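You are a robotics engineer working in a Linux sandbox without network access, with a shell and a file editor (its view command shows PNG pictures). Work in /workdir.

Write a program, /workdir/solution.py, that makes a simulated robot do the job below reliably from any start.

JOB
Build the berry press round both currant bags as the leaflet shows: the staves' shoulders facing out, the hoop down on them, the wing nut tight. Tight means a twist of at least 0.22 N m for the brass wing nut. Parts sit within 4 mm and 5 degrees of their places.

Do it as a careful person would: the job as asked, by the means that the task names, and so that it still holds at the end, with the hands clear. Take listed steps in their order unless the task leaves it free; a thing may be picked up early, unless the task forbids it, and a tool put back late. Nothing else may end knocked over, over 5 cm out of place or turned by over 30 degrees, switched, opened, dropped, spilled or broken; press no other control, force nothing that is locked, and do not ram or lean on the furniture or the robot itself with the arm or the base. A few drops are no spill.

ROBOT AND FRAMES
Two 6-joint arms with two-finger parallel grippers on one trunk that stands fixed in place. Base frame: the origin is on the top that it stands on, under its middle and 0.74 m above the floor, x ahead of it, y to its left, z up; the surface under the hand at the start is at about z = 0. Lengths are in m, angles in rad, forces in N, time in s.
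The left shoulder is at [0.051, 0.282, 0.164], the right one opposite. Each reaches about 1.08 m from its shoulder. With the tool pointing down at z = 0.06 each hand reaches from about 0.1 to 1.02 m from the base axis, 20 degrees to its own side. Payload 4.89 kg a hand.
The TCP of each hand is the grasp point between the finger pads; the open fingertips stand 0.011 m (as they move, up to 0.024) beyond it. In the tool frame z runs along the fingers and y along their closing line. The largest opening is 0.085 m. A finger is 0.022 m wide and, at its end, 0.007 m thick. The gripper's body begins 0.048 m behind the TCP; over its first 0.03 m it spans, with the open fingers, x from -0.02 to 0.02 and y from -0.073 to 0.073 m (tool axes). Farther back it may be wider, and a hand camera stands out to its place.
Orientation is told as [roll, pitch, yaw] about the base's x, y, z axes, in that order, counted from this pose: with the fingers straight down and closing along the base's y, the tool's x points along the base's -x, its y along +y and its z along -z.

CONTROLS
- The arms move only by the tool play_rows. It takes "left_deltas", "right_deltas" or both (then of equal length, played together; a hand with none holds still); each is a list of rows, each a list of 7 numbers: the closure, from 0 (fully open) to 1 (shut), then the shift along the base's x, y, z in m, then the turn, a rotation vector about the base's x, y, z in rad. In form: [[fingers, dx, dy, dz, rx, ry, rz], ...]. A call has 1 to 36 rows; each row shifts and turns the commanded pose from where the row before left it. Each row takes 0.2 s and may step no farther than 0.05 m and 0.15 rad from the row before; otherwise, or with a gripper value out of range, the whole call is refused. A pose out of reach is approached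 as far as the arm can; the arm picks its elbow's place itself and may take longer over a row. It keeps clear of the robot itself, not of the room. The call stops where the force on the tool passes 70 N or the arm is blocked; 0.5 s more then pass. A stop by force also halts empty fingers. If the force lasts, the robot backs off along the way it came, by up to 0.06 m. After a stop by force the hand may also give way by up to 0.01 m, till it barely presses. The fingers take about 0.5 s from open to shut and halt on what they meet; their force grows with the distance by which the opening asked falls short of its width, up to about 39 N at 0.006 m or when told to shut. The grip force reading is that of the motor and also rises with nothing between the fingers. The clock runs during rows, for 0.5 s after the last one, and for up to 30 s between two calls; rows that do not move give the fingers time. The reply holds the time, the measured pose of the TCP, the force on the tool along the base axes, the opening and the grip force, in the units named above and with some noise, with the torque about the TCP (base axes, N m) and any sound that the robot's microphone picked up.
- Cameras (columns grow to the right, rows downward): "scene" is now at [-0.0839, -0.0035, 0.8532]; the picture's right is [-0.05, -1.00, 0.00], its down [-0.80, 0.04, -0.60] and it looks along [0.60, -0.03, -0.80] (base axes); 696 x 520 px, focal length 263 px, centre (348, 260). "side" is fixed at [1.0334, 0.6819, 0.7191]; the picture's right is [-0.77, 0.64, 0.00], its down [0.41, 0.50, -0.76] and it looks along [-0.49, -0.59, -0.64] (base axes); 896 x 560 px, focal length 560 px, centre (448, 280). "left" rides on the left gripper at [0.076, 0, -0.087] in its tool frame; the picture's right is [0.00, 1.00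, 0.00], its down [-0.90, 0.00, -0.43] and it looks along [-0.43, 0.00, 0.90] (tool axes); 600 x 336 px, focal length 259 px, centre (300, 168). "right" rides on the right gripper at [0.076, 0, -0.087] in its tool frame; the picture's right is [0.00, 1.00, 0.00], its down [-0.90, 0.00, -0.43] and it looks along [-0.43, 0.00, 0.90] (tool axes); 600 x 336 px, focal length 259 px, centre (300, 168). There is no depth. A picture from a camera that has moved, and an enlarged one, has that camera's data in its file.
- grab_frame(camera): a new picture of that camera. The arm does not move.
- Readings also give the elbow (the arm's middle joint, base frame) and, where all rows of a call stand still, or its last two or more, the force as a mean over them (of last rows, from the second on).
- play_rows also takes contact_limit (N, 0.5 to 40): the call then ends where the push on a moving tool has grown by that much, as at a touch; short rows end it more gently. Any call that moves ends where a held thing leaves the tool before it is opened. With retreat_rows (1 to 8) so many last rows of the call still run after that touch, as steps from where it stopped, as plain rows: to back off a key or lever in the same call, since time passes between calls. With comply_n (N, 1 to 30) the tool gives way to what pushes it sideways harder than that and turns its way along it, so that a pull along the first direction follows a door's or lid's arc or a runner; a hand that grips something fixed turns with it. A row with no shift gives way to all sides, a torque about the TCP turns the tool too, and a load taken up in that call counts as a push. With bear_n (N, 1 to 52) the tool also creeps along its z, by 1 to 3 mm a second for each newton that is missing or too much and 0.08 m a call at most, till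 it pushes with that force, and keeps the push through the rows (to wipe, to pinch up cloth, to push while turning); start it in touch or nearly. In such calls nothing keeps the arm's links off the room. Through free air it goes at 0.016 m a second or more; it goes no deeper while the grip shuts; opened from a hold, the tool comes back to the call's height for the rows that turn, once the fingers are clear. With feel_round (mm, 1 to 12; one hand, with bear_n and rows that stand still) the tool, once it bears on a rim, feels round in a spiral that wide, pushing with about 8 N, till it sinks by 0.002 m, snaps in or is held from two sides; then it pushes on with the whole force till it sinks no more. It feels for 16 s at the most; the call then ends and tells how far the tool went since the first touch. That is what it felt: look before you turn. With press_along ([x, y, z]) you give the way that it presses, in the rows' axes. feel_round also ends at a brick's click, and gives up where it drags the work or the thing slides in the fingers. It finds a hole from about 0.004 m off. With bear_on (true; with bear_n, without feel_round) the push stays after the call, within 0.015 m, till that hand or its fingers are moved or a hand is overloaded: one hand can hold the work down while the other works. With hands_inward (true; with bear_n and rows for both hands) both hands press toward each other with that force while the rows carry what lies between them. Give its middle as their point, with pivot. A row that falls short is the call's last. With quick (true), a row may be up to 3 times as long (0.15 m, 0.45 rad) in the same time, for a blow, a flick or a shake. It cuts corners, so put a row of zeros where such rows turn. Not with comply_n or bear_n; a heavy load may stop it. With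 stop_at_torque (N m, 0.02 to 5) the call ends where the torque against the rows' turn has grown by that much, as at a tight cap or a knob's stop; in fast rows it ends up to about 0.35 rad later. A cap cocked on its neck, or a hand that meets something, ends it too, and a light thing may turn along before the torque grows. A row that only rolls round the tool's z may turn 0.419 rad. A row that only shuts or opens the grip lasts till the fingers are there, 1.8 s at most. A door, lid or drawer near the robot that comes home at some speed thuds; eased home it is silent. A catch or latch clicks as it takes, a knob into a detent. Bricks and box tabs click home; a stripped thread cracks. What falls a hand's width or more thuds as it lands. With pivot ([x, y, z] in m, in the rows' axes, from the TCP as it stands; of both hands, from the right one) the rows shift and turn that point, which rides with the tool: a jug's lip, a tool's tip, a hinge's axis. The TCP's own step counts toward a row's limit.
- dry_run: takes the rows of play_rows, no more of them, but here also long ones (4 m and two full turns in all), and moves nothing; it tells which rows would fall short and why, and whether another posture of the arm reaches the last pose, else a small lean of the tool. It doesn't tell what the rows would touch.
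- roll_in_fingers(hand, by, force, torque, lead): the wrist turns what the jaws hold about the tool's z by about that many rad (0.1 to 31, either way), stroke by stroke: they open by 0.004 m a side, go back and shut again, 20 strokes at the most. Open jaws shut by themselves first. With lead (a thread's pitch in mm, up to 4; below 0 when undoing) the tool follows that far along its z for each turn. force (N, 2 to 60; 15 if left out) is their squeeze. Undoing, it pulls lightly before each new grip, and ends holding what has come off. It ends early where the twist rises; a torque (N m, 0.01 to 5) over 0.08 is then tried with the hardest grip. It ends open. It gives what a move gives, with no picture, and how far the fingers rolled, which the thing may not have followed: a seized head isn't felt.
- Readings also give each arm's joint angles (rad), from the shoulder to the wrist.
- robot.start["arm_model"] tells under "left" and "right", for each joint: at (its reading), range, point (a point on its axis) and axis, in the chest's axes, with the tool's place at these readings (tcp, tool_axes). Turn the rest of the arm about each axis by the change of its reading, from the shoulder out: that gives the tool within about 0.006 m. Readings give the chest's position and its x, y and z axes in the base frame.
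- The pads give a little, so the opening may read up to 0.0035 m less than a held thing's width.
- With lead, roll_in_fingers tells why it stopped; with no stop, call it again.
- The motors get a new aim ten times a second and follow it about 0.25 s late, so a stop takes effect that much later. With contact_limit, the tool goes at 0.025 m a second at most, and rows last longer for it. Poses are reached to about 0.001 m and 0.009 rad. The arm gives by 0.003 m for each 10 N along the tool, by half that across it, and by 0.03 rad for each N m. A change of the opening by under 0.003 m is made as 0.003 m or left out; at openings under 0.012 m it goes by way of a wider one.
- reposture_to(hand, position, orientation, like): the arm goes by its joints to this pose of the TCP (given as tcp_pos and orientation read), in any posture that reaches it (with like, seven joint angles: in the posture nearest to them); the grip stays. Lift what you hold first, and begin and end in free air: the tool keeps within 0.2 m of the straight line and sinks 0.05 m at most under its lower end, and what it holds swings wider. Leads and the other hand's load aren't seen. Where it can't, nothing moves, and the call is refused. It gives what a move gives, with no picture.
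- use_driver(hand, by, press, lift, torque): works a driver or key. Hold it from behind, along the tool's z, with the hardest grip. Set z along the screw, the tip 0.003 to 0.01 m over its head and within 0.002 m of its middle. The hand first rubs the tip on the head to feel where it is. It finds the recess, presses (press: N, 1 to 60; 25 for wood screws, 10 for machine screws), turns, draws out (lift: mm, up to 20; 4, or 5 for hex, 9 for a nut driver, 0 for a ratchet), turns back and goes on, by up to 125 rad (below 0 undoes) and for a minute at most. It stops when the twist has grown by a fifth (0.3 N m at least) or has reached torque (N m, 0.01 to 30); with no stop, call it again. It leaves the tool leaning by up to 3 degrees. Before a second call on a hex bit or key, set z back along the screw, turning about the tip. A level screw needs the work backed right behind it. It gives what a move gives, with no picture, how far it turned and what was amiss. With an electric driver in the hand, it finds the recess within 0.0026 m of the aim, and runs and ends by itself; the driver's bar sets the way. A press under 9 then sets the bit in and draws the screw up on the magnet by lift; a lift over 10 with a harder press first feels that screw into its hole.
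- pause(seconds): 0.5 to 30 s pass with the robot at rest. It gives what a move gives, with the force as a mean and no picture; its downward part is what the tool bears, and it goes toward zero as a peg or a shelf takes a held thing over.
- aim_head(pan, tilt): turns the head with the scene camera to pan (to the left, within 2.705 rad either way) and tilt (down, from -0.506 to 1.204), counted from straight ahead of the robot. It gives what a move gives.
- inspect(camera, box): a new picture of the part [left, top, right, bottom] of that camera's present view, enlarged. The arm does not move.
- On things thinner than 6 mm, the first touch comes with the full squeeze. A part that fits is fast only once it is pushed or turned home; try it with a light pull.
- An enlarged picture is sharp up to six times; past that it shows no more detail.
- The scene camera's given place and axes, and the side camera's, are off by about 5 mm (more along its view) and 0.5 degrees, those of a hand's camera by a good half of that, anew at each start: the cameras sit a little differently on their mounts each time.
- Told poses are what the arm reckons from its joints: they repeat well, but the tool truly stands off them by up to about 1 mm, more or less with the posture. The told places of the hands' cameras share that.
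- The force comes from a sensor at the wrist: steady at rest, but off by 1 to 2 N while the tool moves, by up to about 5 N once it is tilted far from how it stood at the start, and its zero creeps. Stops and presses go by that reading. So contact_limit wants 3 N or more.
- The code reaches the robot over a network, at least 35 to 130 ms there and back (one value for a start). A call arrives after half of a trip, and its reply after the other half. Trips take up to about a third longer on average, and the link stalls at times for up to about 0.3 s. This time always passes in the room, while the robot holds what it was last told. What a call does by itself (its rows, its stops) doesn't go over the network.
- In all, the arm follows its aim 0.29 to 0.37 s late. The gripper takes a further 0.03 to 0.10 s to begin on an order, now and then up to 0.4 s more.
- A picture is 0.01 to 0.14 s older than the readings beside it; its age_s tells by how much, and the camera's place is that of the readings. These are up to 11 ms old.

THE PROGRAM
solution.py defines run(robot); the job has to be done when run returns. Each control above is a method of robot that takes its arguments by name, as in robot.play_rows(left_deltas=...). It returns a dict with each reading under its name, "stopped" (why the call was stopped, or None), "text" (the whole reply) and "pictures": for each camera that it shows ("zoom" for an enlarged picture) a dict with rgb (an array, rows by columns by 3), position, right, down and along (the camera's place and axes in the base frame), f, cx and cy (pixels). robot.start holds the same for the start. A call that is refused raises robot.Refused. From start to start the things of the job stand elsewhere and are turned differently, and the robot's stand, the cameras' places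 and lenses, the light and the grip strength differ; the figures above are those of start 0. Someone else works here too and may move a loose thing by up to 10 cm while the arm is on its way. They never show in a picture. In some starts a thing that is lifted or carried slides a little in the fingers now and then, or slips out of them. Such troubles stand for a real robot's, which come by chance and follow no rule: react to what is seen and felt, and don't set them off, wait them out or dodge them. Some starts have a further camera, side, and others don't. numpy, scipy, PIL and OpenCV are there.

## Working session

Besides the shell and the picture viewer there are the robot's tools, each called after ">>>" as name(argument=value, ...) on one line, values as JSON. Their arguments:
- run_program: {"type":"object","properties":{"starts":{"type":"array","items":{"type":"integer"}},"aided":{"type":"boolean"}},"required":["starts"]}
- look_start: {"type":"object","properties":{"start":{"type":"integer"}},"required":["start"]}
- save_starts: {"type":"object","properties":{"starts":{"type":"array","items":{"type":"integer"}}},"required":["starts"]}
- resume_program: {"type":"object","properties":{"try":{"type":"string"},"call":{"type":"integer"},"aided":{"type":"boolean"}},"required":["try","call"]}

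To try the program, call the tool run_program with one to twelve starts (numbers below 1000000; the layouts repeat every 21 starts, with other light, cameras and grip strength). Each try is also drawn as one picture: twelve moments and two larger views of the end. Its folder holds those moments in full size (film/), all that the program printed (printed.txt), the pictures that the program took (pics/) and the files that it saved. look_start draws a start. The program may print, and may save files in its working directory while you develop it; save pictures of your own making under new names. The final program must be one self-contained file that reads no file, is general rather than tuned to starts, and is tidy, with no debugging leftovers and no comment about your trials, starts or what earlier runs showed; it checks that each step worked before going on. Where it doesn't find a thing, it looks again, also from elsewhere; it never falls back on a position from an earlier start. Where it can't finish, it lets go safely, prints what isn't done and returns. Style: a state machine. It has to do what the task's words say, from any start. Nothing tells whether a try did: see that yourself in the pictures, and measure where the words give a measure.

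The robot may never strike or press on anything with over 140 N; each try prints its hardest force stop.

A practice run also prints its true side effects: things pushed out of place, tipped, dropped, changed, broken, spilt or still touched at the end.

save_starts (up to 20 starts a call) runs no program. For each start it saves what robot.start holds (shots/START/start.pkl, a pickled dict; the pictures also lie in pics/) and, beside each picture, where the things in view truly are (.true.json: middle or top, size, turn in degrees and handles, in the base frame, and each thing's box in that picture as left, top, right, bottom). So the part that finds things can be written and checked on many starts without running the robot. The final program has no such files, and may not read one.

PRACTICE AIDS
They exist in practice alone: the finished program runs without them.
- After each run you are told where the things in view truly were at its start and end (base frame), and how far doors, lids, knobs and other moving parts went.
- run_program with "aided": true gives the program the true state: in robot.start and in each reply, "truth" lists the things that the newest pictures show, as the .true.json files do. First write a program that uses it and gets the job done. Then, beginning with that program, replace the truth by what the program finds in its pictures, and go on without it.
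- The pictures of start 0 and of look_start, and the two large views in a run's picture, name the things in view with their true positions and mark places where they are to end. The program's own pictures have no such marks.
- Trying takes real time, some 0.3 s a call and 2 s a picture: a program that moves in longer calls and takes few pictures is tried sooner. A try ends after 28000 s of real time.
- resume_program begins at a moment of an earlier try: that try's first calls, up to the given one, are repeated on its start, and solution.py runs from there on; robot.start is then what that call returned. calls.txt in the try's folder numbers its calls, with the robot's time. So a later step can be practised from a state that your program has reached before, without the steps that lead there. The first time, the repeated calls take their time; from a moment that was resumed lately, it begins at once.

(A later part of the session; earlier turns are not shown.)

```bash
cd /workdir && cat src/30_fit.py src/40_arm.py
```

```text
# ---------------------------------------------------------------- pictures and edge fits

CONTRAST = np.vstack([np.full(3, 1 / 3), np.sqrt(2) * (np.eye(3) - 1 / 3)]).astype(np.float32)


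class View:
    """A picture with its camera's place. `hand` lists the (shape, pose) of the fingers in it."""

    def __init__(self, picture, mount=np.eye(4), hand=()):
        self.rgb = np.ascontiguousarray(picture["rgb"])
        axes = np.column_stack([picture["right"], picture["down"], picture["along"]])
        self.told = pose(picture["position"], Rotation.from_matrix(axes).as_matrix())
        self.camera = self.told @ mount
        self.f = picture["f"]
        self.centre = np.array([picture["cx"], picture["cy"]]) - 0.5
        self.size = np.array(self.rgb.shape[1::-1])
        self.hand = list(hand)
        self._blurred, self._responses = {}, {}

    @property
    def eye(self):
        return self.camera[:3, 3]

    def local(self, points):
        return (points - self.eye) @ self.camera[:3, :3]

    def project(self, points):
        local = self.local(points)
        return self.centre + self.f * local[..., :2] / np.maximum(local[..., 2:], 1e-3)

    def rays(self, pixels):
        flat = (np.asarray(pixels, float) - self.centre) / self.f
        return np.concatenate([flat, np.ones_like(flat[..., :1])], -1) @ self.camera[:3, :3].T

    def on_level(self, pixels, z):
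        rays = self.rays(pixels)
        return self.eye + rays * ((z - self.eye[2]) / np.minimum(rays[..., 2:], -1e-6))

    def holds(self, pixels, border=0):
        return ((pixels >= border) & (pixels <= self.size - 1 - border)).all(-1)

    def tones(self, step):
        """The picture on a scale that gives dark and bright edges like weight."""
        if step not in self._blurred:
            image = np.log(self.rgb.astype(np.float32) + 40)
            self._blurred[step] = cv2.GaussianBlur(image, (0, 0), 0.7 * step)
        return self._blurred[step]

    def responses(self, spread):
        """For eight edge directions: how well an edge near each pixel runs that way (0 to 255)."""
        if spread not in self._responses:
            step = 1 if spread < 4 else 2
            slopes = [cv2.Sobel(self.tones(step), cv2.CV_32F, *order, scale=step / 8) for order in ((1, 0), (0, 1))]
            across, down = (cv2.transform(slope, CONTRAST) for slope in slopes)
            xx, xy, yy = (np.einsum("ijk,ijk->ij", a, b) for a, b in ((across, across), (across, down), (down, down)))
            along = [np.sqrt(np.abs(xx * c * c + xy * (2 * c * s) + yy * s * s)) for c, s in circle(1, 16)[:8].tolist()]
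            disc = cv2.getStructuringElement(cv2.MORPH_ELLIPSE, (2 * spread + 1,) * 2)
            clear = [np.maximum(along[k] - 1.5 * along[k - 4], 0) for k in range(8)]
            self._responses[spread] = np.stack([cv2.dilate((255 * c / (c + 0.02)).astype(np.uint8), disc) for c in clear])
        return self._responses[spread]

    def unhidden(self, points, others=()):
        free = np.ones(len(points), bool)
        rays = unit(points - self.eye)
        for shape, frame in (*self.hand, *others):
            middle = carry(frame, shape.middle) - self.eye
            near = np.flatnonzero(free & (middle @ middle - (rays @ middle) ** 2 < shape.radius ** 2))
            if len(near):
                back = inverse(frame)
                free[near] = ~shape.hides(carry(back, self.eye), carry(back, points[near] - 1.5 * MM * rays[near]))
        return free


def sample(image, pixels):
    pixels = pixels.astype(np.float32)
    return cv2.remap(image, pixels[..., 0], pixels[..., 1], cv2.INTER_LINEAR, borderMode=cv2.BORDER_REPLICATE)


class Edges:
    """The edge points of a posed shape in one view, each matched to a step in the picture."""

    FULL = 0.035

    def __init__(self, view, shape, frame, others=()):
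        index = shape.seen_from(carry(inverse(frame), view.eye))
        points = carry(frame, shape.points[index])
        keep = view.holds(view.project(points), 3)
        keep[keep] = view.unhidden(points[keep], others)
        self.view, self.index, self.own = view, index[keep], shape.points[index[keep]]
        self.tangents = shape.tangents[self.index]

    def _project(self, frame):
        points = carry(frame, self.own)
        pixels = self.view.project(points)
        along = self.view.project(points + MM * self.tangents @ frame[:3, :3].T) - pixels
        self.scale = self.view.local(points)[:, 2] / self.view.f
        self.share = np.clip(np.linalg.norm(along, axis=1) * self.scale / MM, 0, 1)
        self.normal = unit(along)[:, ::-1] * [1, -1]
        return points, pixels, unit(along)

    def sweep(self, frame, shifts, slack, most=120):
        """The summed edge response for each of many shifts of the pose, and the most it could be."""
        points = self._project(frame)[0]
        every = len(points) // most + 1
        maps = self.view.responses(int(np.clip(round(slack / np.median(self.scale)), 0, 6)))
        way = np.round(heading(self.normal[::every].T) * 8 / np.pi).astype(int) % 8
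        pixels = np.clip(self.view.project(points[::every] + shifts[:, None]) + 0.5, 0, self.view.size - 1).astype(int)
        share = self.share[::every] * every
        return maps[way, pixels[..., 1], pixels[..., 0]] @ share / 255, share.sum()

    def match(self, frame, reach):
        """Looks for each point's step within `reach` (m) across its edge."""
        view, (_, pixels, along) = self.view, self._project(frame)
        span = max(reach / np.median(self.scale), 1.5)
        step = 1 if span < 12 else 2 if span < 24 else 3
        offsets = step * np.arange(-int(span / step) - 3, int(span / step) + 4)
        line = pixels[:, None] + offsets[:, None] * self.normal[:, None]
        profile = sum(sample(view.tones(step), line + k * step * along[:, None]) for k in (-1.5, 0, 1.5)) / 3
        slope = np.linalg.norm((profile[:, 2:] - profile[:, :-2]) @ CONTRAST.T, axis=2) / 2
        before, peak, after = slope[:, :-2], slope[:, 1:-1], slope[:, 2:]
        worth = (peak >= before) * (peak > after) * peak / (peak + self.FULL)
        worth *= np.exp(-0.7 * (offsets[2:-2] / span) ** 2)
        best = np.arange(len(pixels)), worth.argmax(1)
        between = (before[best] - after[best]) / np.minimum(2 * (before[best] - 2 * peak[best] + after[best]), -1e-9)
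        self.found = pixels + (offsets[2:-2][best[1]] + step * np.clip(between, -0.5, 0.5))[:, None] * self.normal
        self.strength = np.clip(peak[best] / self.FULL, 0, 1) * (worth[best] > 0)

    def misses(self, frame):
        """How far each point lies from its step (m), and how that changes as the point moves."""
        view, points = self.view, carry(frame, self.own)
        local = view.local(points)
        miss = ((view.project(points) - self.found) * self.normal).sum(1) * self.scale
        inward = -(self.normal * local[:, :2]).sum(1) / local[:, 2]
        return points, miss, np.column_stack([self.normal, inward]) @ view.camera[:3, :3].T

    def weights(self, miss, reach):
        limit = np.maximum(reach, 1.5 * self.scale)
        return self.share * self.strength ** 2 * np.clip(1 - (miss / limit) ** 2, 0, 1) ** 2

    def agreement(self, frame):
        miss = self.misses(frame)[1]
        return self.strength * np.exp(-0.5 * (miss / np.maximum(0.5 * MM, 0.8 * self.scale)) ** 2)


def nudged(frame, middle, step):
    """The pose after a small shift and a small turn about `middle`."""
    change = turn(step[3:])
    return pose(middle + step[:3] + change @ (frame[:3, 3] - middle), change @ frame[:3, :3])


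def visible_edges(views, shape, frame, others):
    edges = [Edges(view, shape, frame, others) for view in views]
    return [each for each in edges if len(each.own) > 5]


def edge_score(views, shape, frame, others=()):
    """The share of the shape's visible edges that the pictures bear out."""
    edges = visible_edges(views, shape, frame, others)
    for each in edges:
        each.match(frame, 1.2 * MM)
    return sum(each.share @ each.agreement(frame) for each in edges) / (sum(each.share.sum() for each in edges) + 10)


def square_grid(reach, step, axes=np.eye(3)):
    ticks = step * np.arange(-round(reach / step), round(reach / step) + 1)
    return np.array(list(itertools.product(ticks, ticks))) @ axes[:, :2].T


def slide(views, shape, frame, shifts, slack, others=()):
    """Tries the pose at each shift. Gives the best one's score and pose."""
    total, most = np.zeros(len(shifts)), 10.0
    for edges in visible_edges(views, shape, frame, others):
        response, share = edges.sweep(frame, shifts, slack)
        total, most = total + response, most + share
    return total.max() / most, shifted(frame, shifts[total.argmax()])


LOOSE = np.array([20 * MM] * 3 + [20 * DEG] * 3)
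FLAT = np.array([20 * MM, 20 * MM, 0.05 * MM, 0.05 * DEG, 0.05 * DEG, 20 * DEG])


def fit(views, shape, frame, others=(), reaches=(4, 2.5, 1.5, 1, 1), give=LOOSE, axes=np.eye(3)):
    """Draws the pose onto the pictures' edges. `give` tells how far it may stray, along `axes`."""
    start, start_middle = frame, carry(frame, shape.middle)
    prior = np.kron(np.eye(2), axes.T) / np.asarray(give)[:, None]
    looked_from, edges = None, []
    for reach in np.array(reaches) * MM:
        if looked_from is None or apart(frame, looked_from)[0] > 2 * MM or apart(frame, looked_from)[1] > 2 * DEG:
            looked_from, edges = frame, visible_edges(views, shape, frame, others)
        if not edges:
            break
        for each in edges:
            each.match(frame, reach)
        for _ in range(2):
            middle = carry(frame, shape.middle)
            strayed = np.concatenate([middle - start_middle, turn_vector(frame[:3, :3] @ start[:3, :3].T)])
            normal, right = prior.T @ prior, -prior.T @ prior @ strayed
            for each in edges:
                points, miss, rate = each.misses(frame)
                rows = np.hstack([rate, np.cross(points - middle, rate)])
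                weight = each.weights(miss, 1.3 * reach) / np.maximum(reach, each.scale) ** 2
                normal += rows.T @ (rows * weight[:, None])
                right -= rows.T @ (miss * weight)
            frame = nudged(frame, middle, np.linalg.solve(normal, right))
    return frame


def calibrate(views, shape, frame, others=()):
    """Fits the pose of a shape that stands level together with the error of the camera's mount."""
    prior = 1 / np.concatenate([FLAT, [3 * MM] * 3, [0.4 * DEG] * 3]) ** 2
    mount = np.eye(4)
    for view in views:
        view.camera = view.told
    for coarse, reach in ((18, 2), (6, 1.5), (0, 1.5), (0, 1), (0, 1)):
        edges = visible_edges(views, shape, frame, others)
        for each in edges:
            shifts = square_grid(coarse * MM, MM, each.view.camera[:3, :3])
            each.match(slide([each.view], shape, frame, shifts, 0.7 * MM, others)[1] if coarse else frame, reach * MM)
        for _ in range(3):
            normal, right = np.diag(prior), np.zeros(12)
            right[6:] = -prior[6:] * np.concatenate([mount[:3, 3], turn_vector(mount[:3, :3])])
            for each in edges:
                points, miss, rate = each.misses(frame)
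                own_rate = rate @ each.view.camera[:3, :3]
                rows = np.hstack([rate, np.cross(points - frame[:3, 3], rate),
                                  -own_rate, -np.cross(each.view.local(points), own_rate)])
                weight = each.weights(miss, 1.5 * (reach + coarse) * MM) / (2 * MM) ** 2
                normal += rows.T @ (rows * weight[:, None])
                right -= rows.T @ (miss * weight)
            step = np.linalg.solve(normal, right)
            frame = nudged(frame, frame[:3, 3], step[:6] * [1, 1, 0, 0, 0, 1])
            mount = mount @ pose(step[6:9], turn(step[9:]))
            for view in views:
                view.camera = view.told @ mount
    return frame, mount


# ---------------------------------------------------------------- the arms

DOWN = np.diag([-1.0, 1.0, -1.0])
ROLL_LIMIT = 2.98
UNKNOWN_MOUNT = np.eye(4)
PICTURE = np.array([600, 336])
BALLS = np.array([0.065, 0.068] + [0.057] * 11 + [0.055] * 8 + [0.065] * 4 + [0.06, 0.1, 0.075])
UPPER_ARM, LINKS = slice(0, 13), slice(0, -3)


def wrist_of(side, tcp, along):
    """The wrist's place from the shoulder, the axes of the arm's plane, and the line of zero roll."""
    wrist = tcp - 0.242 * along - [0.06, 0.42 * side, 0.164]
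    swing = np.arctan2(wrist[..., 1], wrist[..., 0])
    swing = swing + side * np.arcsin(np.minimum(0.134 / np.linalg.norm(wrist[..., :2], axis=-1), 1))
    out = np.stack([np.cos(swing), np.sin(swing), 0 * swing], -1)
    across = np.cross(UP, out)
    return wrist, out, across, unit(np.cross(along, across))


def roll_of(side, frames):
    along, back = frames[..., :3, 2], -frames[..., :3, 0]
    zero = wrist_of(side, frames[..., :3, 3], along)[3]
    return np.arctan2((np.cross(zero, along) * back).sum(-1), (zero * back).sum(-1))


def rolled(side, tcp, along, roll):
    zero = wrist_of(side, tcp, along)[3]
    x_axis = -np.cos(roll) * zero - np.sin(roll) * np.cross(zero, along)
    return pose(tcp, np.column_stack([x_axis, np.cross(along, x_axis), along]))


def posture(side, frames):
    """Whether the arm reaches each of the tool's poses, and the middles of the balls that fill its links."""
    along = frames[:, :3, 2]
    wrist, out, across, zero = wrist_of(side, frames[:, :3, 3], along)
    knuckle = wrist - 0.1 * zero
    ahead, high = (knuckle * out).sum(1), knuckle[:, 2]
    bend = np.arccos(np.clip((ahead ** 2 + high ** 2 - 0.425 ** 2 - 0.392 ** 2) / (2 * 0.425 * 0.392), -1, 1))
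    lean = np.arctan2(ahead, high) - np.arctan2(0.392 * np.sin(bend), 0.425 + 0.392 * np.cos(bend))
    pitch = lean + bend - np.arctan2(-zero[:, 2], (zero * out).sum(1))
    reaches = (bend > 0.4) & (bend < 2.7) & (np.abs(lean) < 1.5) & (pitch > -0.3) & (pitch < 3.4) & (ahead > 0.02)
    reaches &= (np.abs((along * across).sum(1)) < 0.88) & (np.abs(roll_of(side, frames)) < ROLL_LIMIT)
    elbow = 0.425 * (np.sin(lean)[:, None] * out + np.cos(lean)[:, None] * UP)
    offset = -side * 0.134 * across
    balls = [[0.8 * offset, 1.12 * offset], np.linspace(1.03 * offset, elbow + 1.03 * offset, 12)[1:],
             np.linspace(elbow, knuckle - offset, 8), [knuckle - offset / 2, knuckle, (knuckle + wrist) / 2, wrist],
             [wrist + 0.07 * along, wrist + 0.14 * along, wrist + 0.21 * along]]
    return reaches, np.concatenate(balls).transpose(1, 0, 2) + [0.06, 0.42 * side, 0.164]


def glide(side, start, end, speed=0.22, spin=0.65):
    """One pose a row from `start` to `end`, eased at both ends. Long turns keep the roll in range."""
    length, angle = apart(start, end)
    rolls = roll_of(side, np.array([start, end]))
    by_roll = angle > 0.5 or abs(rolls[1] - rolls[0]) > np.pi
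    if by_roll:
        angle = max(angle, abs(rolls[1] - rolls[0]))
    cruise = max(length / speed, angle / spin) / 0.2
    for slower in 1.1 ** np.arange(25):
        count = int(np.ceil(cruise * slower)) + 2
        pace = np.minimum(np.minimum(np.arange(count), np.arange(count)[::-1]) + 0.8, 2.2)
        poses = []
        for share in np.cumsum(pace) / pace.sum():
            tcp = start[:3, 3] + share * (end[:3, 3] - start[:3, 3])
            if by_roll:
                along = unit(start[:3, 2] + share * (end[:3, 2] - start[:3, 2]))
                poses.append(rolled(side, tcp, along, rolls[0] + share * (rolls[1] - rolls[0])))
            else:
                poses.append(between(start, end, share))
        if all(apart(a, b)[1] < 0.148 for a, b in zip([start, *poses], poses)):
            break
    return poses


def looking(eye, target, swing=0.0):
    """The tool's pose that sets its camera at `eye`, aimed at `target`, with the fingers toward `swing`."""
    axes = levelling(-UP, unit(np.subtract(target, eye))) @ rot_z(swing) @ rot_y(np.arctan2(-SIGHT[0], SIGHT[2])) @ DOWN
    return pose(eye - axes @ LENS, axes)


class Arm:
    """One arm with its gripper and its camera."""

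    def __init__(self, robot, name):
        self.robot, self.name, self.side = robot, name, 1 if name == "left" else -1
        self.closure, self.mount, self.other = 0.0, UNKNOWN_MOUNT, None
        self.parking, self.waiting = pose([0.34, 0.56 * self.side, 0.48], DOWN), pose([0.40, 0.26 * self.side, 0.42], DOWN)
        self.focal = robot.start["pictures"][name]["f"]
        self.read(robot.start)

    def read(self, reply):
        axes = Rotation.from_euler("xyz", reply[self.name + "_orientation"]).as_matrix() @ DOWN
        self.pose = pose(reply[self.name + "_tcp_pos"], axes)
        self.force = np.array(reply[self.name + "_force"])
        self.torque = np.array(reply[self.name + "_wrist_torque"])
        self.width = reply[self.name + "_grip_width"]
        self.squeeze = reply[self.name + "_gripper_force"]
        self.reply = reply

    def follow(self, poses, **options):
        """Plays one row for each pose. Gives the reason if the robot stopped early."""
        aim = self.pose
        for first_row in range(0, len(poses), 36):
            rows = []
            for goal in poses[first_row:first_row + 36]:
                shift = np.round(goal[:3, 3] - aim[:3, 3], 4)
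                spin = np.round(turn_vector(goal[:3, :3] @ aim[:3, :3].T), 4)
                rows.append([self.closure, *shift.tolist(), *spin.tolist()])
                aim = pose(aim[:3, 3] + shift, turn(spin) @ aim[:3, :3])
            if self.play(rows, **options):
                return self.reply["stopped"]
        return None

    def play(self, rows, **options):
        self.read(self.robot.play_rows(**{self.name + "_deltas": rows}, **options))
        note("   ", self.name, len(rows), options, "at", self.pose[:3, 3] / MM, "roll", self.roll, "F", self.force, "T", self.torque, "w", self.width / MM, self.reply["stopped"], level=2)  # dev
        return self.reply["stopped"]

    @property
    def roll(self):
        return roll_of(self.side, self.pose)

    def roll_to(self, roll, step, **options):
        """Turns the tool about its own z, by `step` a row at the most."""
        angle = self.roll - roll
        count = min(int(abs(angle) / step) + 1, 36)
        spin = np.round(self.pose[:3, 2] * np.clip(angle / count, -step, step), 4)
        return self.play([[self.closure, 0, 0, 0, *spin.tolist()]] * count, **options)

    def move(self, end, speed=0.22, **options):
        return self.follow([*glide(self.side, self.pose, end, speed), end], **options)

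    def creep(self, end, step, limit):
        """Moves in short rows till it is there or touches something. Gives the reason if it stopped."""
        length, angle = apart(self.pose, end)
        count = int(max(length / step, angle / (3 * DEG))) + 1
        return self.follow([between(self.pose, end, (k + 1) / count) for k in range(count)], contact_limit=limit)

    def set_width(self, width):
        self.closure = float(np.clip(1 - width / WIDEST, 0, 1))
        return self.follow([self.pose] * 3)

    def hand(self):
        return [(fingers(round(min(self.width, WIDEST) / MM)), self.pose)]

    def picture(self, window=None):
        """The camera's whole picture, or an enlarged window (left, top, right, bottom) of it."""
        if window is None:
            return self.robot.grab_frame(camera=self.name)["pictures"][self.name]
        return self.robot.inspect(camera=self.name, box=[int(v) for v in window])["pictures"]["zoom"]

    def view(self, window=None):
        return View(self.picture(window), self.mount, self.hand())

    def close_view(self, shape, frame):
        """A view that is enlarged round a posed shape."""
        camera = self.pose @ pose(LENS, np.column_stack([Y_AXIS, np.cross(SIGHT, Y_AXIS), SIGHT])) @ self.mount
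        local = carry(inverse(camera) @ frame, shape.corners)
        pixels = np.clip(PICTURE / 2 + self.focal * local[:, :2] / np.maximum(local[:, 2:], 0.02), 0, PICTURE)
        low, high = pixels.min(0), pixels.max(0)
        size = PICTURE / 12 * np.clip(np.ceil(12 * ((high - low + 36) / PICTURE).max()), 4, 12)
        corner = np.clip(np.round((low + high - size) / 2), 0, PICTURE - size)
        return self.view(None if size[0] == PICTURE[0] else [*corner, *(corner + size)])

    def wide_view(self):
        """The part of the picture above the fingers, at more than twice the detail."""
        tiles = [[self.picture((u, v, u + 250, v + 140)) for u in (50, 300)] for v in (0, 140)]
        whole = np.vstack([np.hstack([tile["rgb"] for tile in row]) for row in tiles])
        return View(dict(tiles[0][0], rgb=whole), self.mount, self.hand())
```

```bash
cd /workdir && cat src/45_room.py src/50_find.py
```

```text
# ---------------------------------------------------------------- what stands in the hand's way

CORNER, CELLS = np.array([0.0, -0.85]), np.array([850, 1700])
MARGINS = np.array([1, 2, 3.5, 6, 10]) * MM
TRAVEL_MARGIN, TRAVEL_FLOOR = 20 * MM, 120 * MM


class Thing:
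    """A shape at a known pose."""

    def __init__(self, shape, frame):
        self.shape, self.frame = shape, frame
        self._drawn_at, self._patches = None, {}

    @property
    def middle(self):
        return carry(self.frame, self.shape.middle)

    def patches(self, margin):
        """The heights of its bodies, grown by the margin, each with its window in the height map."""
        if self._drawn_at is not self.frame:
            self._drawn_at, self._patches = self.frame, {}
        if margin not in self._patches:
            self._patches[margin] = [self._patch(solid, margin) for solid in self.shape.solids]
        return self._patches[margin]

    def _patch(self, solid, margin):
        corners = carry(self.frame, solid.corners)
        low, high = (np.clip((end[:2] - CORNER) / MM, 0, CELLS).astype(int)
                     for end in (corners.min(0) - margin, corners.max(0) + margin + MM))
        x, y = (CORNER[k] + MM * (np.arange(low[k], high[k], dtype=np.float32) + 0.5) for k in (0, 1))
        top = np.full((len(x), len(y)), corners[:, 2].max() + margin, np.float32)
        bottom = np.full_like(top, -1)
        for nx, ny, nz, offset in solid.planes @ inverse(self.frame):
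            height = (margin - offset - nx * x[:, None] - ny * y) / (nz if abs(nz) > 1e-6 else 1e-6)
            np.minimum(top, height, out=top) if nz > -1e-6 else np.maximum(bottom, height, out=bottom)
        return np.s_[low[0]:high[0], low[1]:high[1]], np.where(top >= bottom, top, 0)


class Ground:
    """The table and some things on it, as height maps. What is clear of them stays so on the way up."""

    def __init__(self, things):
        self.things, self._maps, self._tree = list(things), {}, None

    def heights(self, points, margin=0.0):
        if margin not in self._maps:
            heights = self._maps[margin] = np.full(CELLS, margin, np.float32)
            for thing in self.things:
                for window, patch in thing.patches(margin):
                    np.maximum(heights[window], patch, out=heights[window])
        cells = np.clip((points[..., :2] - CORNER) / MM, 0, CELLS - 1).astype(int)
        return self._maps[margin][cells[..., 0], cells[..., 1]]

    def depth(self, points, margin):
        """How far each set of points would have to rise to keep the margin."""
        return (self.heights(points, margin) - points[..., 2]).max(-1)

    def clearance(self, points):
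        """The widest of the standard margins that each set of points keeps, or 0."""
        kept, open_sets = np.zeros(len(points)), np.arange(len(points))
        for margin in MARGINS:
            open_sets = open_sets[self.depth(points[open_sets], margin) <= 0]
            kept[open_sets] = margin
        return kept

    def distance(self, points):
        if self._tree is None:
            self._tree = cKDTree(np.vstack([carry(thing.frame, thing.shape.skin) for thing in self.things]))
        return np.minimum(self._tree.query(points, distance_upper_bound=0.12)[0], points[..., 2])


def spread(frames, points):
    """The points as each of the frames carries them."""
    return points @ frames[:, :3, :3].transpose(0, 2, 1) + frames[:, None, :3, 3]


def hand_points(width):
    return np.vstack([fingers(round(min(width, WIDEST) / MM)).skin, PALM.skin])


def arm_room(arm, frames, ground, other_tool):
    """For each tool pose, the room left between the links and the things, the hand and the other arm; -1 out of reach."""
    reaches, balls = posture(arm.side, frames)
    things = ground.distance(balls[:, LINKS]) - BALLS[LINKS]
    own = np.linalg.norm(spread(frames, PALM.corners)[:, :, None] - balls[:, None, UPPER_ARM], axis=3) - BALLS[UPPER_ARM]
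    other = np.linalg.norm(balls[:, :, None] - posture(-arm.side, other_tool[None])[1][0], axis=3) - BALLS[:, None] - BALLS
    room = np.min([things.min(1), own.min((1, 2)) - 0.02, other.min((1, 2)) - 0.02], axis=0)
    return np.where(reaches, room, -1)


def route(arm, ground, start, end, points):
    """Row by row from start to end: straight if that is clear, else up, across and down. None if no way is."""
    def at_least(frame, level):
        return shifted(frame, UP * max(level - frame[2, 3], 0))

    def lowest_level(stops):
        frames = np.array([frame for a, b in zip(stops, stops[1:]) for frame in glide(arm.side, a, b, 0.08, 0.4)])
        depth = ground.depth(spread(frames, points[::3]), TRAVEL_MARGIN)
        if np.linalg.norm((end - start)[:2, 3]) > 0.08:
            depth = np.maximum(depth, TRAVEL_FLOOR - spread(frames, points[::3])[..., 2].min(1))
        return (frames[:, 2, 3] + depth)[depth > 0].max(initial=0)

    def clear(frames):
        room = arm_room(arm, np.array([start, *frames]), ground, arm.other.pose)
        tight = np.minimum(np.maximum.accumulate(room), 0) - 4 * MM
        return room[-1] > -2 * MM and (room > tight).all() and (room[6:] > -1).all()

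    middle = (start[:3, 3] + end[:3, 3]) / 2
    detours = [[]] + [[rolled(arm.side, np.array([x, y, middle[2]]), -UP, roll_of(arm.side, end))]
                      for y in (middle[1], start[1, 3], end[1, 3]) for x in (0.45, 0.55)]
    for extra, detour in itertools.product((0, 0.08, 0.16), detours):
        level = lowest_level([start, *detour, end])
        if extra:
            level = max(level, min(start[2, 3], end[2, 3])) + extra
        stops = [start, *(at_least(frame, level) for frame in (start, *detour, end)), end]
        legs = [glide(arm.side, a, b) for a, b in zip(stops, stops[1:]) if sum(apart(a, b)) > 1e-5]
        frames = [frame for leg in legs for frame in leg] + [end, end]
        if clear(frames):
            return frames
    return None


# ---------------------------------------------------------------- finding the parts

VOXEL = 4 * MM
FOUND = 0.5


def ramp(value, low, high):
    return np.clip((value - low) / (high - low), 0, 1)


def colours(view):
    """For each material, how much each pixel looks like it. The table's wood is the reference."""
    logs = cv2.GaussianBlur(np.log(view.rgb.astype(np.float32) + 5), (0, 0), 1.3)
    red, green, blue = logs.transpose(2, 0, 1)
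    tones = np.stack([logs.mean(2), red - blue, 2 * green - red - blue])
    spots = view.on_level(np.indices(view.size).T[::4, ::4], 0)
    few = tones[:, ::4, ::4]
    wood = (few[1] > 0.3) & (few[2] > -0.3) & (spots[..., 0] < 0.68) & (np.abs(spots[..., 1]) < 0.66)
    light, warm, green = tones - np.median(few[:, wood | ~wood.any()], axis=1)[:, None, None]
    yellow = green - 0.16 * warm - 0.06 * light
    plain = (wood & (np.abs(yellow[::4, ::4]) < 0.06)).astype(np.float32)
    around, weight = (cv2.GaussianBlur(image, (0, 0), 20) for image in (plain * yellow[::4, ::4], plain))
    yellow -= cv2.resize(np.minimum(around / (weight + 0.05), 0.01), tuple(view.size))
    return {"oak": ramp(yellow, 0.025, 0.06) * ramp(warm, -0.3, -0.15) * ramp(green, 0.3, 0.2),
            "beech": ramp(yellow, 0.04, 0.08) * ramp(warm, -0.55, -0.45) * ramp(green, 0.3, 0.2),
            "walnut": ramp(green + 0.1 * light, -0.06, -0.12) * ramp(green, -0.45, -0.3) * ramp(warm, -0.6, -0.45),
            "muslin": ramp(warm, -0.9, -0.75) * ramp(warm, -0.25, -0.35) * ramp(light, -0.5, -0.1),
            "iron": ramp(warm, -0.95, -0.8) * ramp(warm, -0.3, -0.45) * ramp(green, 0.03, -0.02) * ramp(light, 0.2, -0.1),
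            "brass": ramp(green, 0.15, 0.3) * ramp(warm, -0.4, -0.2)}


def outline(view, items):
    """The pixels that the posed shapes cover."""
    mask = np.zeros(view.rgb.shape[:2], np.uint8)
    for shape, frame in items:
        for solid in shape.solids:
            corners = carry(frame, solid.corners)
            if view.local(corners)[:, 2].min() > 5 * MM:
                cv2.fillConvexPoly(mask, cv2.convexHull(np.round(view.project(corners)).astype(np.int32)), 1)
    return cv2.dilate(mask, np.ones((5, 5), np.uint8)) > 0


class Kind:
    """One kind of part. `rests` are the ways it can lie, the usual ones first; `twins` are turns that leave it the same."""

    def __init__(self, name, shape, colour, count, usual, unusual=(), twins=(), tilts=(), step=10):
        self.name, self.shape, self.colour, self.count = name, shape, colour, count
        self.usual, self.rests, self.twins = list(usual), [*usual, *unusual], [np.eye(3), *twins]
        self.tilts, self.step = tilts, step
        draw = np.random.default_rng(0).uniform
        cloud = draw(shape.corners.min(0) - 10 * MM, shape.corners.max(0) + 10 * MM, (20000, 3))
        depth = shape.distance(cloud)
        self.inside, self.around = cloud[depth < -0.7 * MM][:90], cloud[(depth > 4 * MM) & (depth < 9 * MM)][:150]

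    def attitudes(self, wide):
        leans = [turn(angle * DEG * axis) for angle in (self.tilts if not wide else (15, 30, 45))
                 for axis in layer(circle(1, 8 if wide else 4), 0)]
        return [rot_z(yaw * DEG) @ lean @ rest for rest in (self.rests if wide else self.usual)
                for lean in (np.eye(3), *leans) for yaw in range(0, 360, 15 if wide else self.step)]


HALF_TURN = rot_z(np.pi)
UPRIGHT = np.eye(3)
ON_SIDES = [rot_y(np.pi / 2), rot_y(-np.pi / 2), rot_x(np.pi / 2), rot_x(-np.pi / 2)]
KINDS = {kind.name: kind for kind in (
    Kind("bag", BAG, "muslin", 2, [UPRIGHT], [*ON_SIDES, rot_x(np.pi)], tilts=(11, 21)),
    Kind("stave", STAVE, "oak", 10, [UPRIGHT, *ON_SIDES]),
    Kind("hoop", HOOP, "iron", 1, [UPRIGHT], twins=[HALF_TURN], step=6),
    Kind("board", BOARD, "beech", 2, [UPRIGHT], [rot_x(np.pi / 2), rot_x(np.pi)], tilts=(11, 21)),
    Kind("block", BLOCK, "walnut", 2, [UPRIGHT], [rot_y(np.pi / 2)], twins=[HALF_TURN], tilts=(11, 21)),
    Kind("plate", PLATE, "iron", 1, [UPRIGHT], [rot_x(np.pi / 2), rot_x(np.pi)], twins=[HALF_TURN], tilts=(11, 21)),
    Kind("nut", NUT, "brass", 1, [UPRIGHT], [rot_x(np.pi / 2), rot_x(np.pi)], twins=[HALF_TURN]))}


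class Part(Thing):
    def __init__(self, kind, frame):
        super().__init__(kind.shape, frame)
        self.kind = kind
        self.moves = self.placings = self.setbacks = 0


def items(things):
    return [(thing.shape, thing.frame) for thing in things]


def nearby(things, point, reach):
    return [thing for thing in things if np.linalg.norm(thing.middle - point) < thing.shape.radius + reach]


def polish(views, kind, frame, others):
    """Fits the pose and those that look nearly the same. Gives the best score and pose."""
    def fitted(guess):
        result = fit(views, kind.shape, guess, others)
        return edge_score(views, kind.shape, result, others), result

    best = fitted(frame)
    if kind.name == "stave":
        middle, lengthwise = pose(kind.shape.middle), np.outer(np.arange(-24, 25, 1.5) * MM, best[1][:3, 2])
        flips = [best[1] @ middle @ pose(axes=flip) @ inverse(middle) for flip in (UPRIGHT, HALF_TURN, rot_x(np.pi), rot_y(np.pi))]
        best = max([best, *(fitted(slide(views, kind.shape, flip, lengthwise, MM, others)[1]) for flip in flips)], key=first)
    return best


def first(pair):
    return pair[0]


def locate(views, shape, frame, reach, turns, step=4 * MM):
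    """Finds a large thing that stands level within `reach` of a pose, at one of the turns (degrees)."""
    for shifts, angles, slack in ((square_grid(reach, step), turns, 0.8 * step),
                                  (square_grid(2 * step, step / 3), np.arange(-3, 3.1, 0.75), step / 4)):
        frame = max((slide(views, shape, frame @ pose(axes=rot_z(angle * DEG)), shifts, slack) for angle in angles), key=first)[1]
    frame = fit(views, shape, frame, reaches=(2, 1.5, 1), give=FLAT)
    return edge_score(views, shape, frame), frame


class Search:
    """Looks for parts in a box of space that several views show."""

    def __init__(self, views, low, high):
        self.views, self.low = views, np.array(low)
        self.size = np.ceil((np.array(high) - low) / VOXEL).astype(int)
        self.colours = [colours(view) for view in views]
        points = (self.low + VOXEL * np.indices(self.size).reshape(3, -1).T).astype(np.float32)
        self.pixels = []
        for view in views:
            pixels = np.round(view.project(points)).astype(np.int32)
            self.pixels.append(np.where(view.holds(pixels), pixels[:, 1] * view.size[0] + pixels[:, 0], -1))

    def evidence(self, colour, known):
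        """For each voxel, the share of the views that show the colour there and can't explain it."""
        alike = {"oak", "beech"} if colour in ("oak", "beech") else {colour}
        same = [thing for thing in known if thing.shape is LEAFLET or isinstance(thing, Part) and thing.kind.colour in alike]
        total, count = 0.0, 0.5
        for view, maps, pixels in zip(self.views, self.colours, self.pixels):
            weight = np.where(outline(view, items(thing for thing in known if isinstance(thing, Part))), maps[colour], 1)
            weight[outline(view, view.hand + items(same))] = 0
            total = total + np.append(weight * maps[colour], np.float32(0))[pixels]
            count = count + np.append(weight, np.float32(0))[pixels]
        return ((total / count) ** 2).reshape(self.size)

    def guesses(self, kind, evidence, spot, floors, wide):
        """The poses near a spot that fill the evidence best, with their lowest points at one of the floors."""
        pad = int(2 * kind.shape.radius / VOXEL) + 8
        local = np.pad(evidence, pad)[spot[0]:spot[0] + 2 * pad + 1, spot[1]:spot[1] + 2 * pad + 1]
        strides = np.array([local.shape[1] * local.shape[2], local.shape[2], 1])
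        local, reach = local.ravel(), 0.8 * kind.shape.radius
        shifts = np.round(square_grid(reach, VOXEL) / VOXEL).astype(int)
        shifts = shifts[np.linalg.norm(shifts, axis=1) * VOXEL <= reach]
        shifts = np.vstack([shifts + [0, 0, floor] for floor in np.unique(np.round(floors / VOXEL).astype(int))])
        cells = (shifts + pad) @ strides
        ranked = []
        for axes in kind.attitudes(wide):
            lowest = (kind.shape.corners @ axes[2]).min()
            frame = pose(-axes @ kind.shape.middle * [1, 1, 0] - UP * lowest, axes)
            inside, around = (carry(frame, points) for points in (kind.inside, kind.around))
            inside, around = (np.round((points - self.low * UP) / VOXEL).astype(int) @ strides
                              for points in (inside, around[around[:, 2] > 0]))
            rough = np.argsort(-local[cells[:, None] + inside[:12]].sum(1))[:150]
            worth = local[cells[rough, None] + inside].mean(1) - local[cells[rough, None] + around].mean(1)
            where = (self.low + VOXEL * np.array([*spot, 0])) * [1, 1, 0] + VOXEL * shifts[rough[worth.argmax()]]
            ranked.append((worth.max(), shifted(frame, where)))
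        return sorted(ranked, key=first, reverse=True)

    def match(self, kind, guesses, known):
        """The guess that the pictures' edges bear out best, with its score."""
        others = items(nearby([thing for thing in known if isinstance(thing, Part)], guesses[0][1][:3, 3], 0.15))
        shifts = np.vstack([square_grid(6 * MM, 2 * MM) + [0, 0, z * MM] for z in (-8, -4, 0, 4)])
        slid = sorted((slide(self.views, kind.shape, frame, shifts, 1.2 * MM, others) for _, frame in guesses[:40]),
                      key=first, reverse=True)
        fits = [fit(self.views, kind.shape, frame, others, reaches=(3, 2, 1.5)) for _, frame in slid[:6]]
        best = max(fits, key=lambda frame: edge_score(self.views, kind.shape, frame, others))
        return polish(self.views, kind, best, others)

    def find(self, kind, count, known, wide=False):
        """Up to `count` parts of a kind that aren't known yet."""
        rows, columns = np.indices(self.size[:2])
        found, tried = [], (self.low[0] + VOXEL * rows > 0.69) | (np.abs(self.low[1] + VOXEL * columns) > 0.68)
        for _ in range(count + 6):
            evidence = self.evidence(kind.colour, known + found)
            blobs = (ndimage.gaussian_filter(evidence, 1.2) - ndimage.uniform_filter(evidence, (25, 25, 3))).max(2)
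            if kind.colour == "muslin" and not wide:
                blobs[ndimage.binary_dilation(ndimage.minimum_filter(evidence.max(2), 22) > 0.3, iterations=24)] = 0
            spot = np.unravel_index(np.where(tried, 0, blobs).argmax(), blobs.shape)
            floors = np.array([0, 8, 16]) * MM
            if wide:
                under = Ground(known).heights(self.low + VOXEL * np.array([*spot, 0]) + square_grid(0.02, 0.01))
                floors = np.append(floors, np.minimum(under, self.low[2] + VOXEL * self.size[2] - 0.04))
            guesses = self.guesses(kind, evidence, spot, floors, wide)
            score, frame = self.match(kind, guesses, known + found) if guesses[0][0] > 0.08 else (0, None)
            note('      search', kind.name, wide, blobs[spot], guesses[0][0], score, level=2)  # dev
            if score > FOUND and not overlaps(Part(kind, frame), known + found):
                found.append(Part(kind, frame))
                if len(found) == count:
                    break
            else:
                tried |= np.hypot(rows - spot[0], columns - spot[1]) * VOXEL < 0.6 * kind.shape.radius
        return found

    def cloth(self, known):
        """What is white and no bag, as slices of its outline."""
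        solid = self.evidence("muslin", known)[..., :int((0.075 - self.low[2]) / VOXEL)] > 0.6
        solid = ndimage.binary_opening(solid, np.ones((4, 4, 2)))
        slices = []
        for row in range(0, len(solid) - 3, 3):
            labels, count = ndimage.label(solid[row:row + 4])
            for label in range(1, count + 1):
                points = self.low + VOXEL * (np.argwhere(labels == label) + [row, 0, 0])
                if np.ptp(points, axis=0).min() > 0 and len(points) > 100:
                    slices.append(np.vstack([points, points * [1, 1, 0] - 0.01 * UP]) / MM)
        return [Thing(Shape([hull[ConvexHull(hull).vertices]], spacing=200, skin=15), np.eye(4)) for hull in slices]


def overlaps(part, things):
    """Whether a part would sink into the table or into another thing."""
    points = carry(part.frame, part.kind.inside)
    sunk = points[:, 2] < 0
    for thing in nearby(things, part.middle, part.shape.radius):
        if isinstance(thing, Part):
            sunk |= thing.shape.distance(carry(inverse(thing.frame), points)) < 0
    return sunk.mean() > 0.15
```

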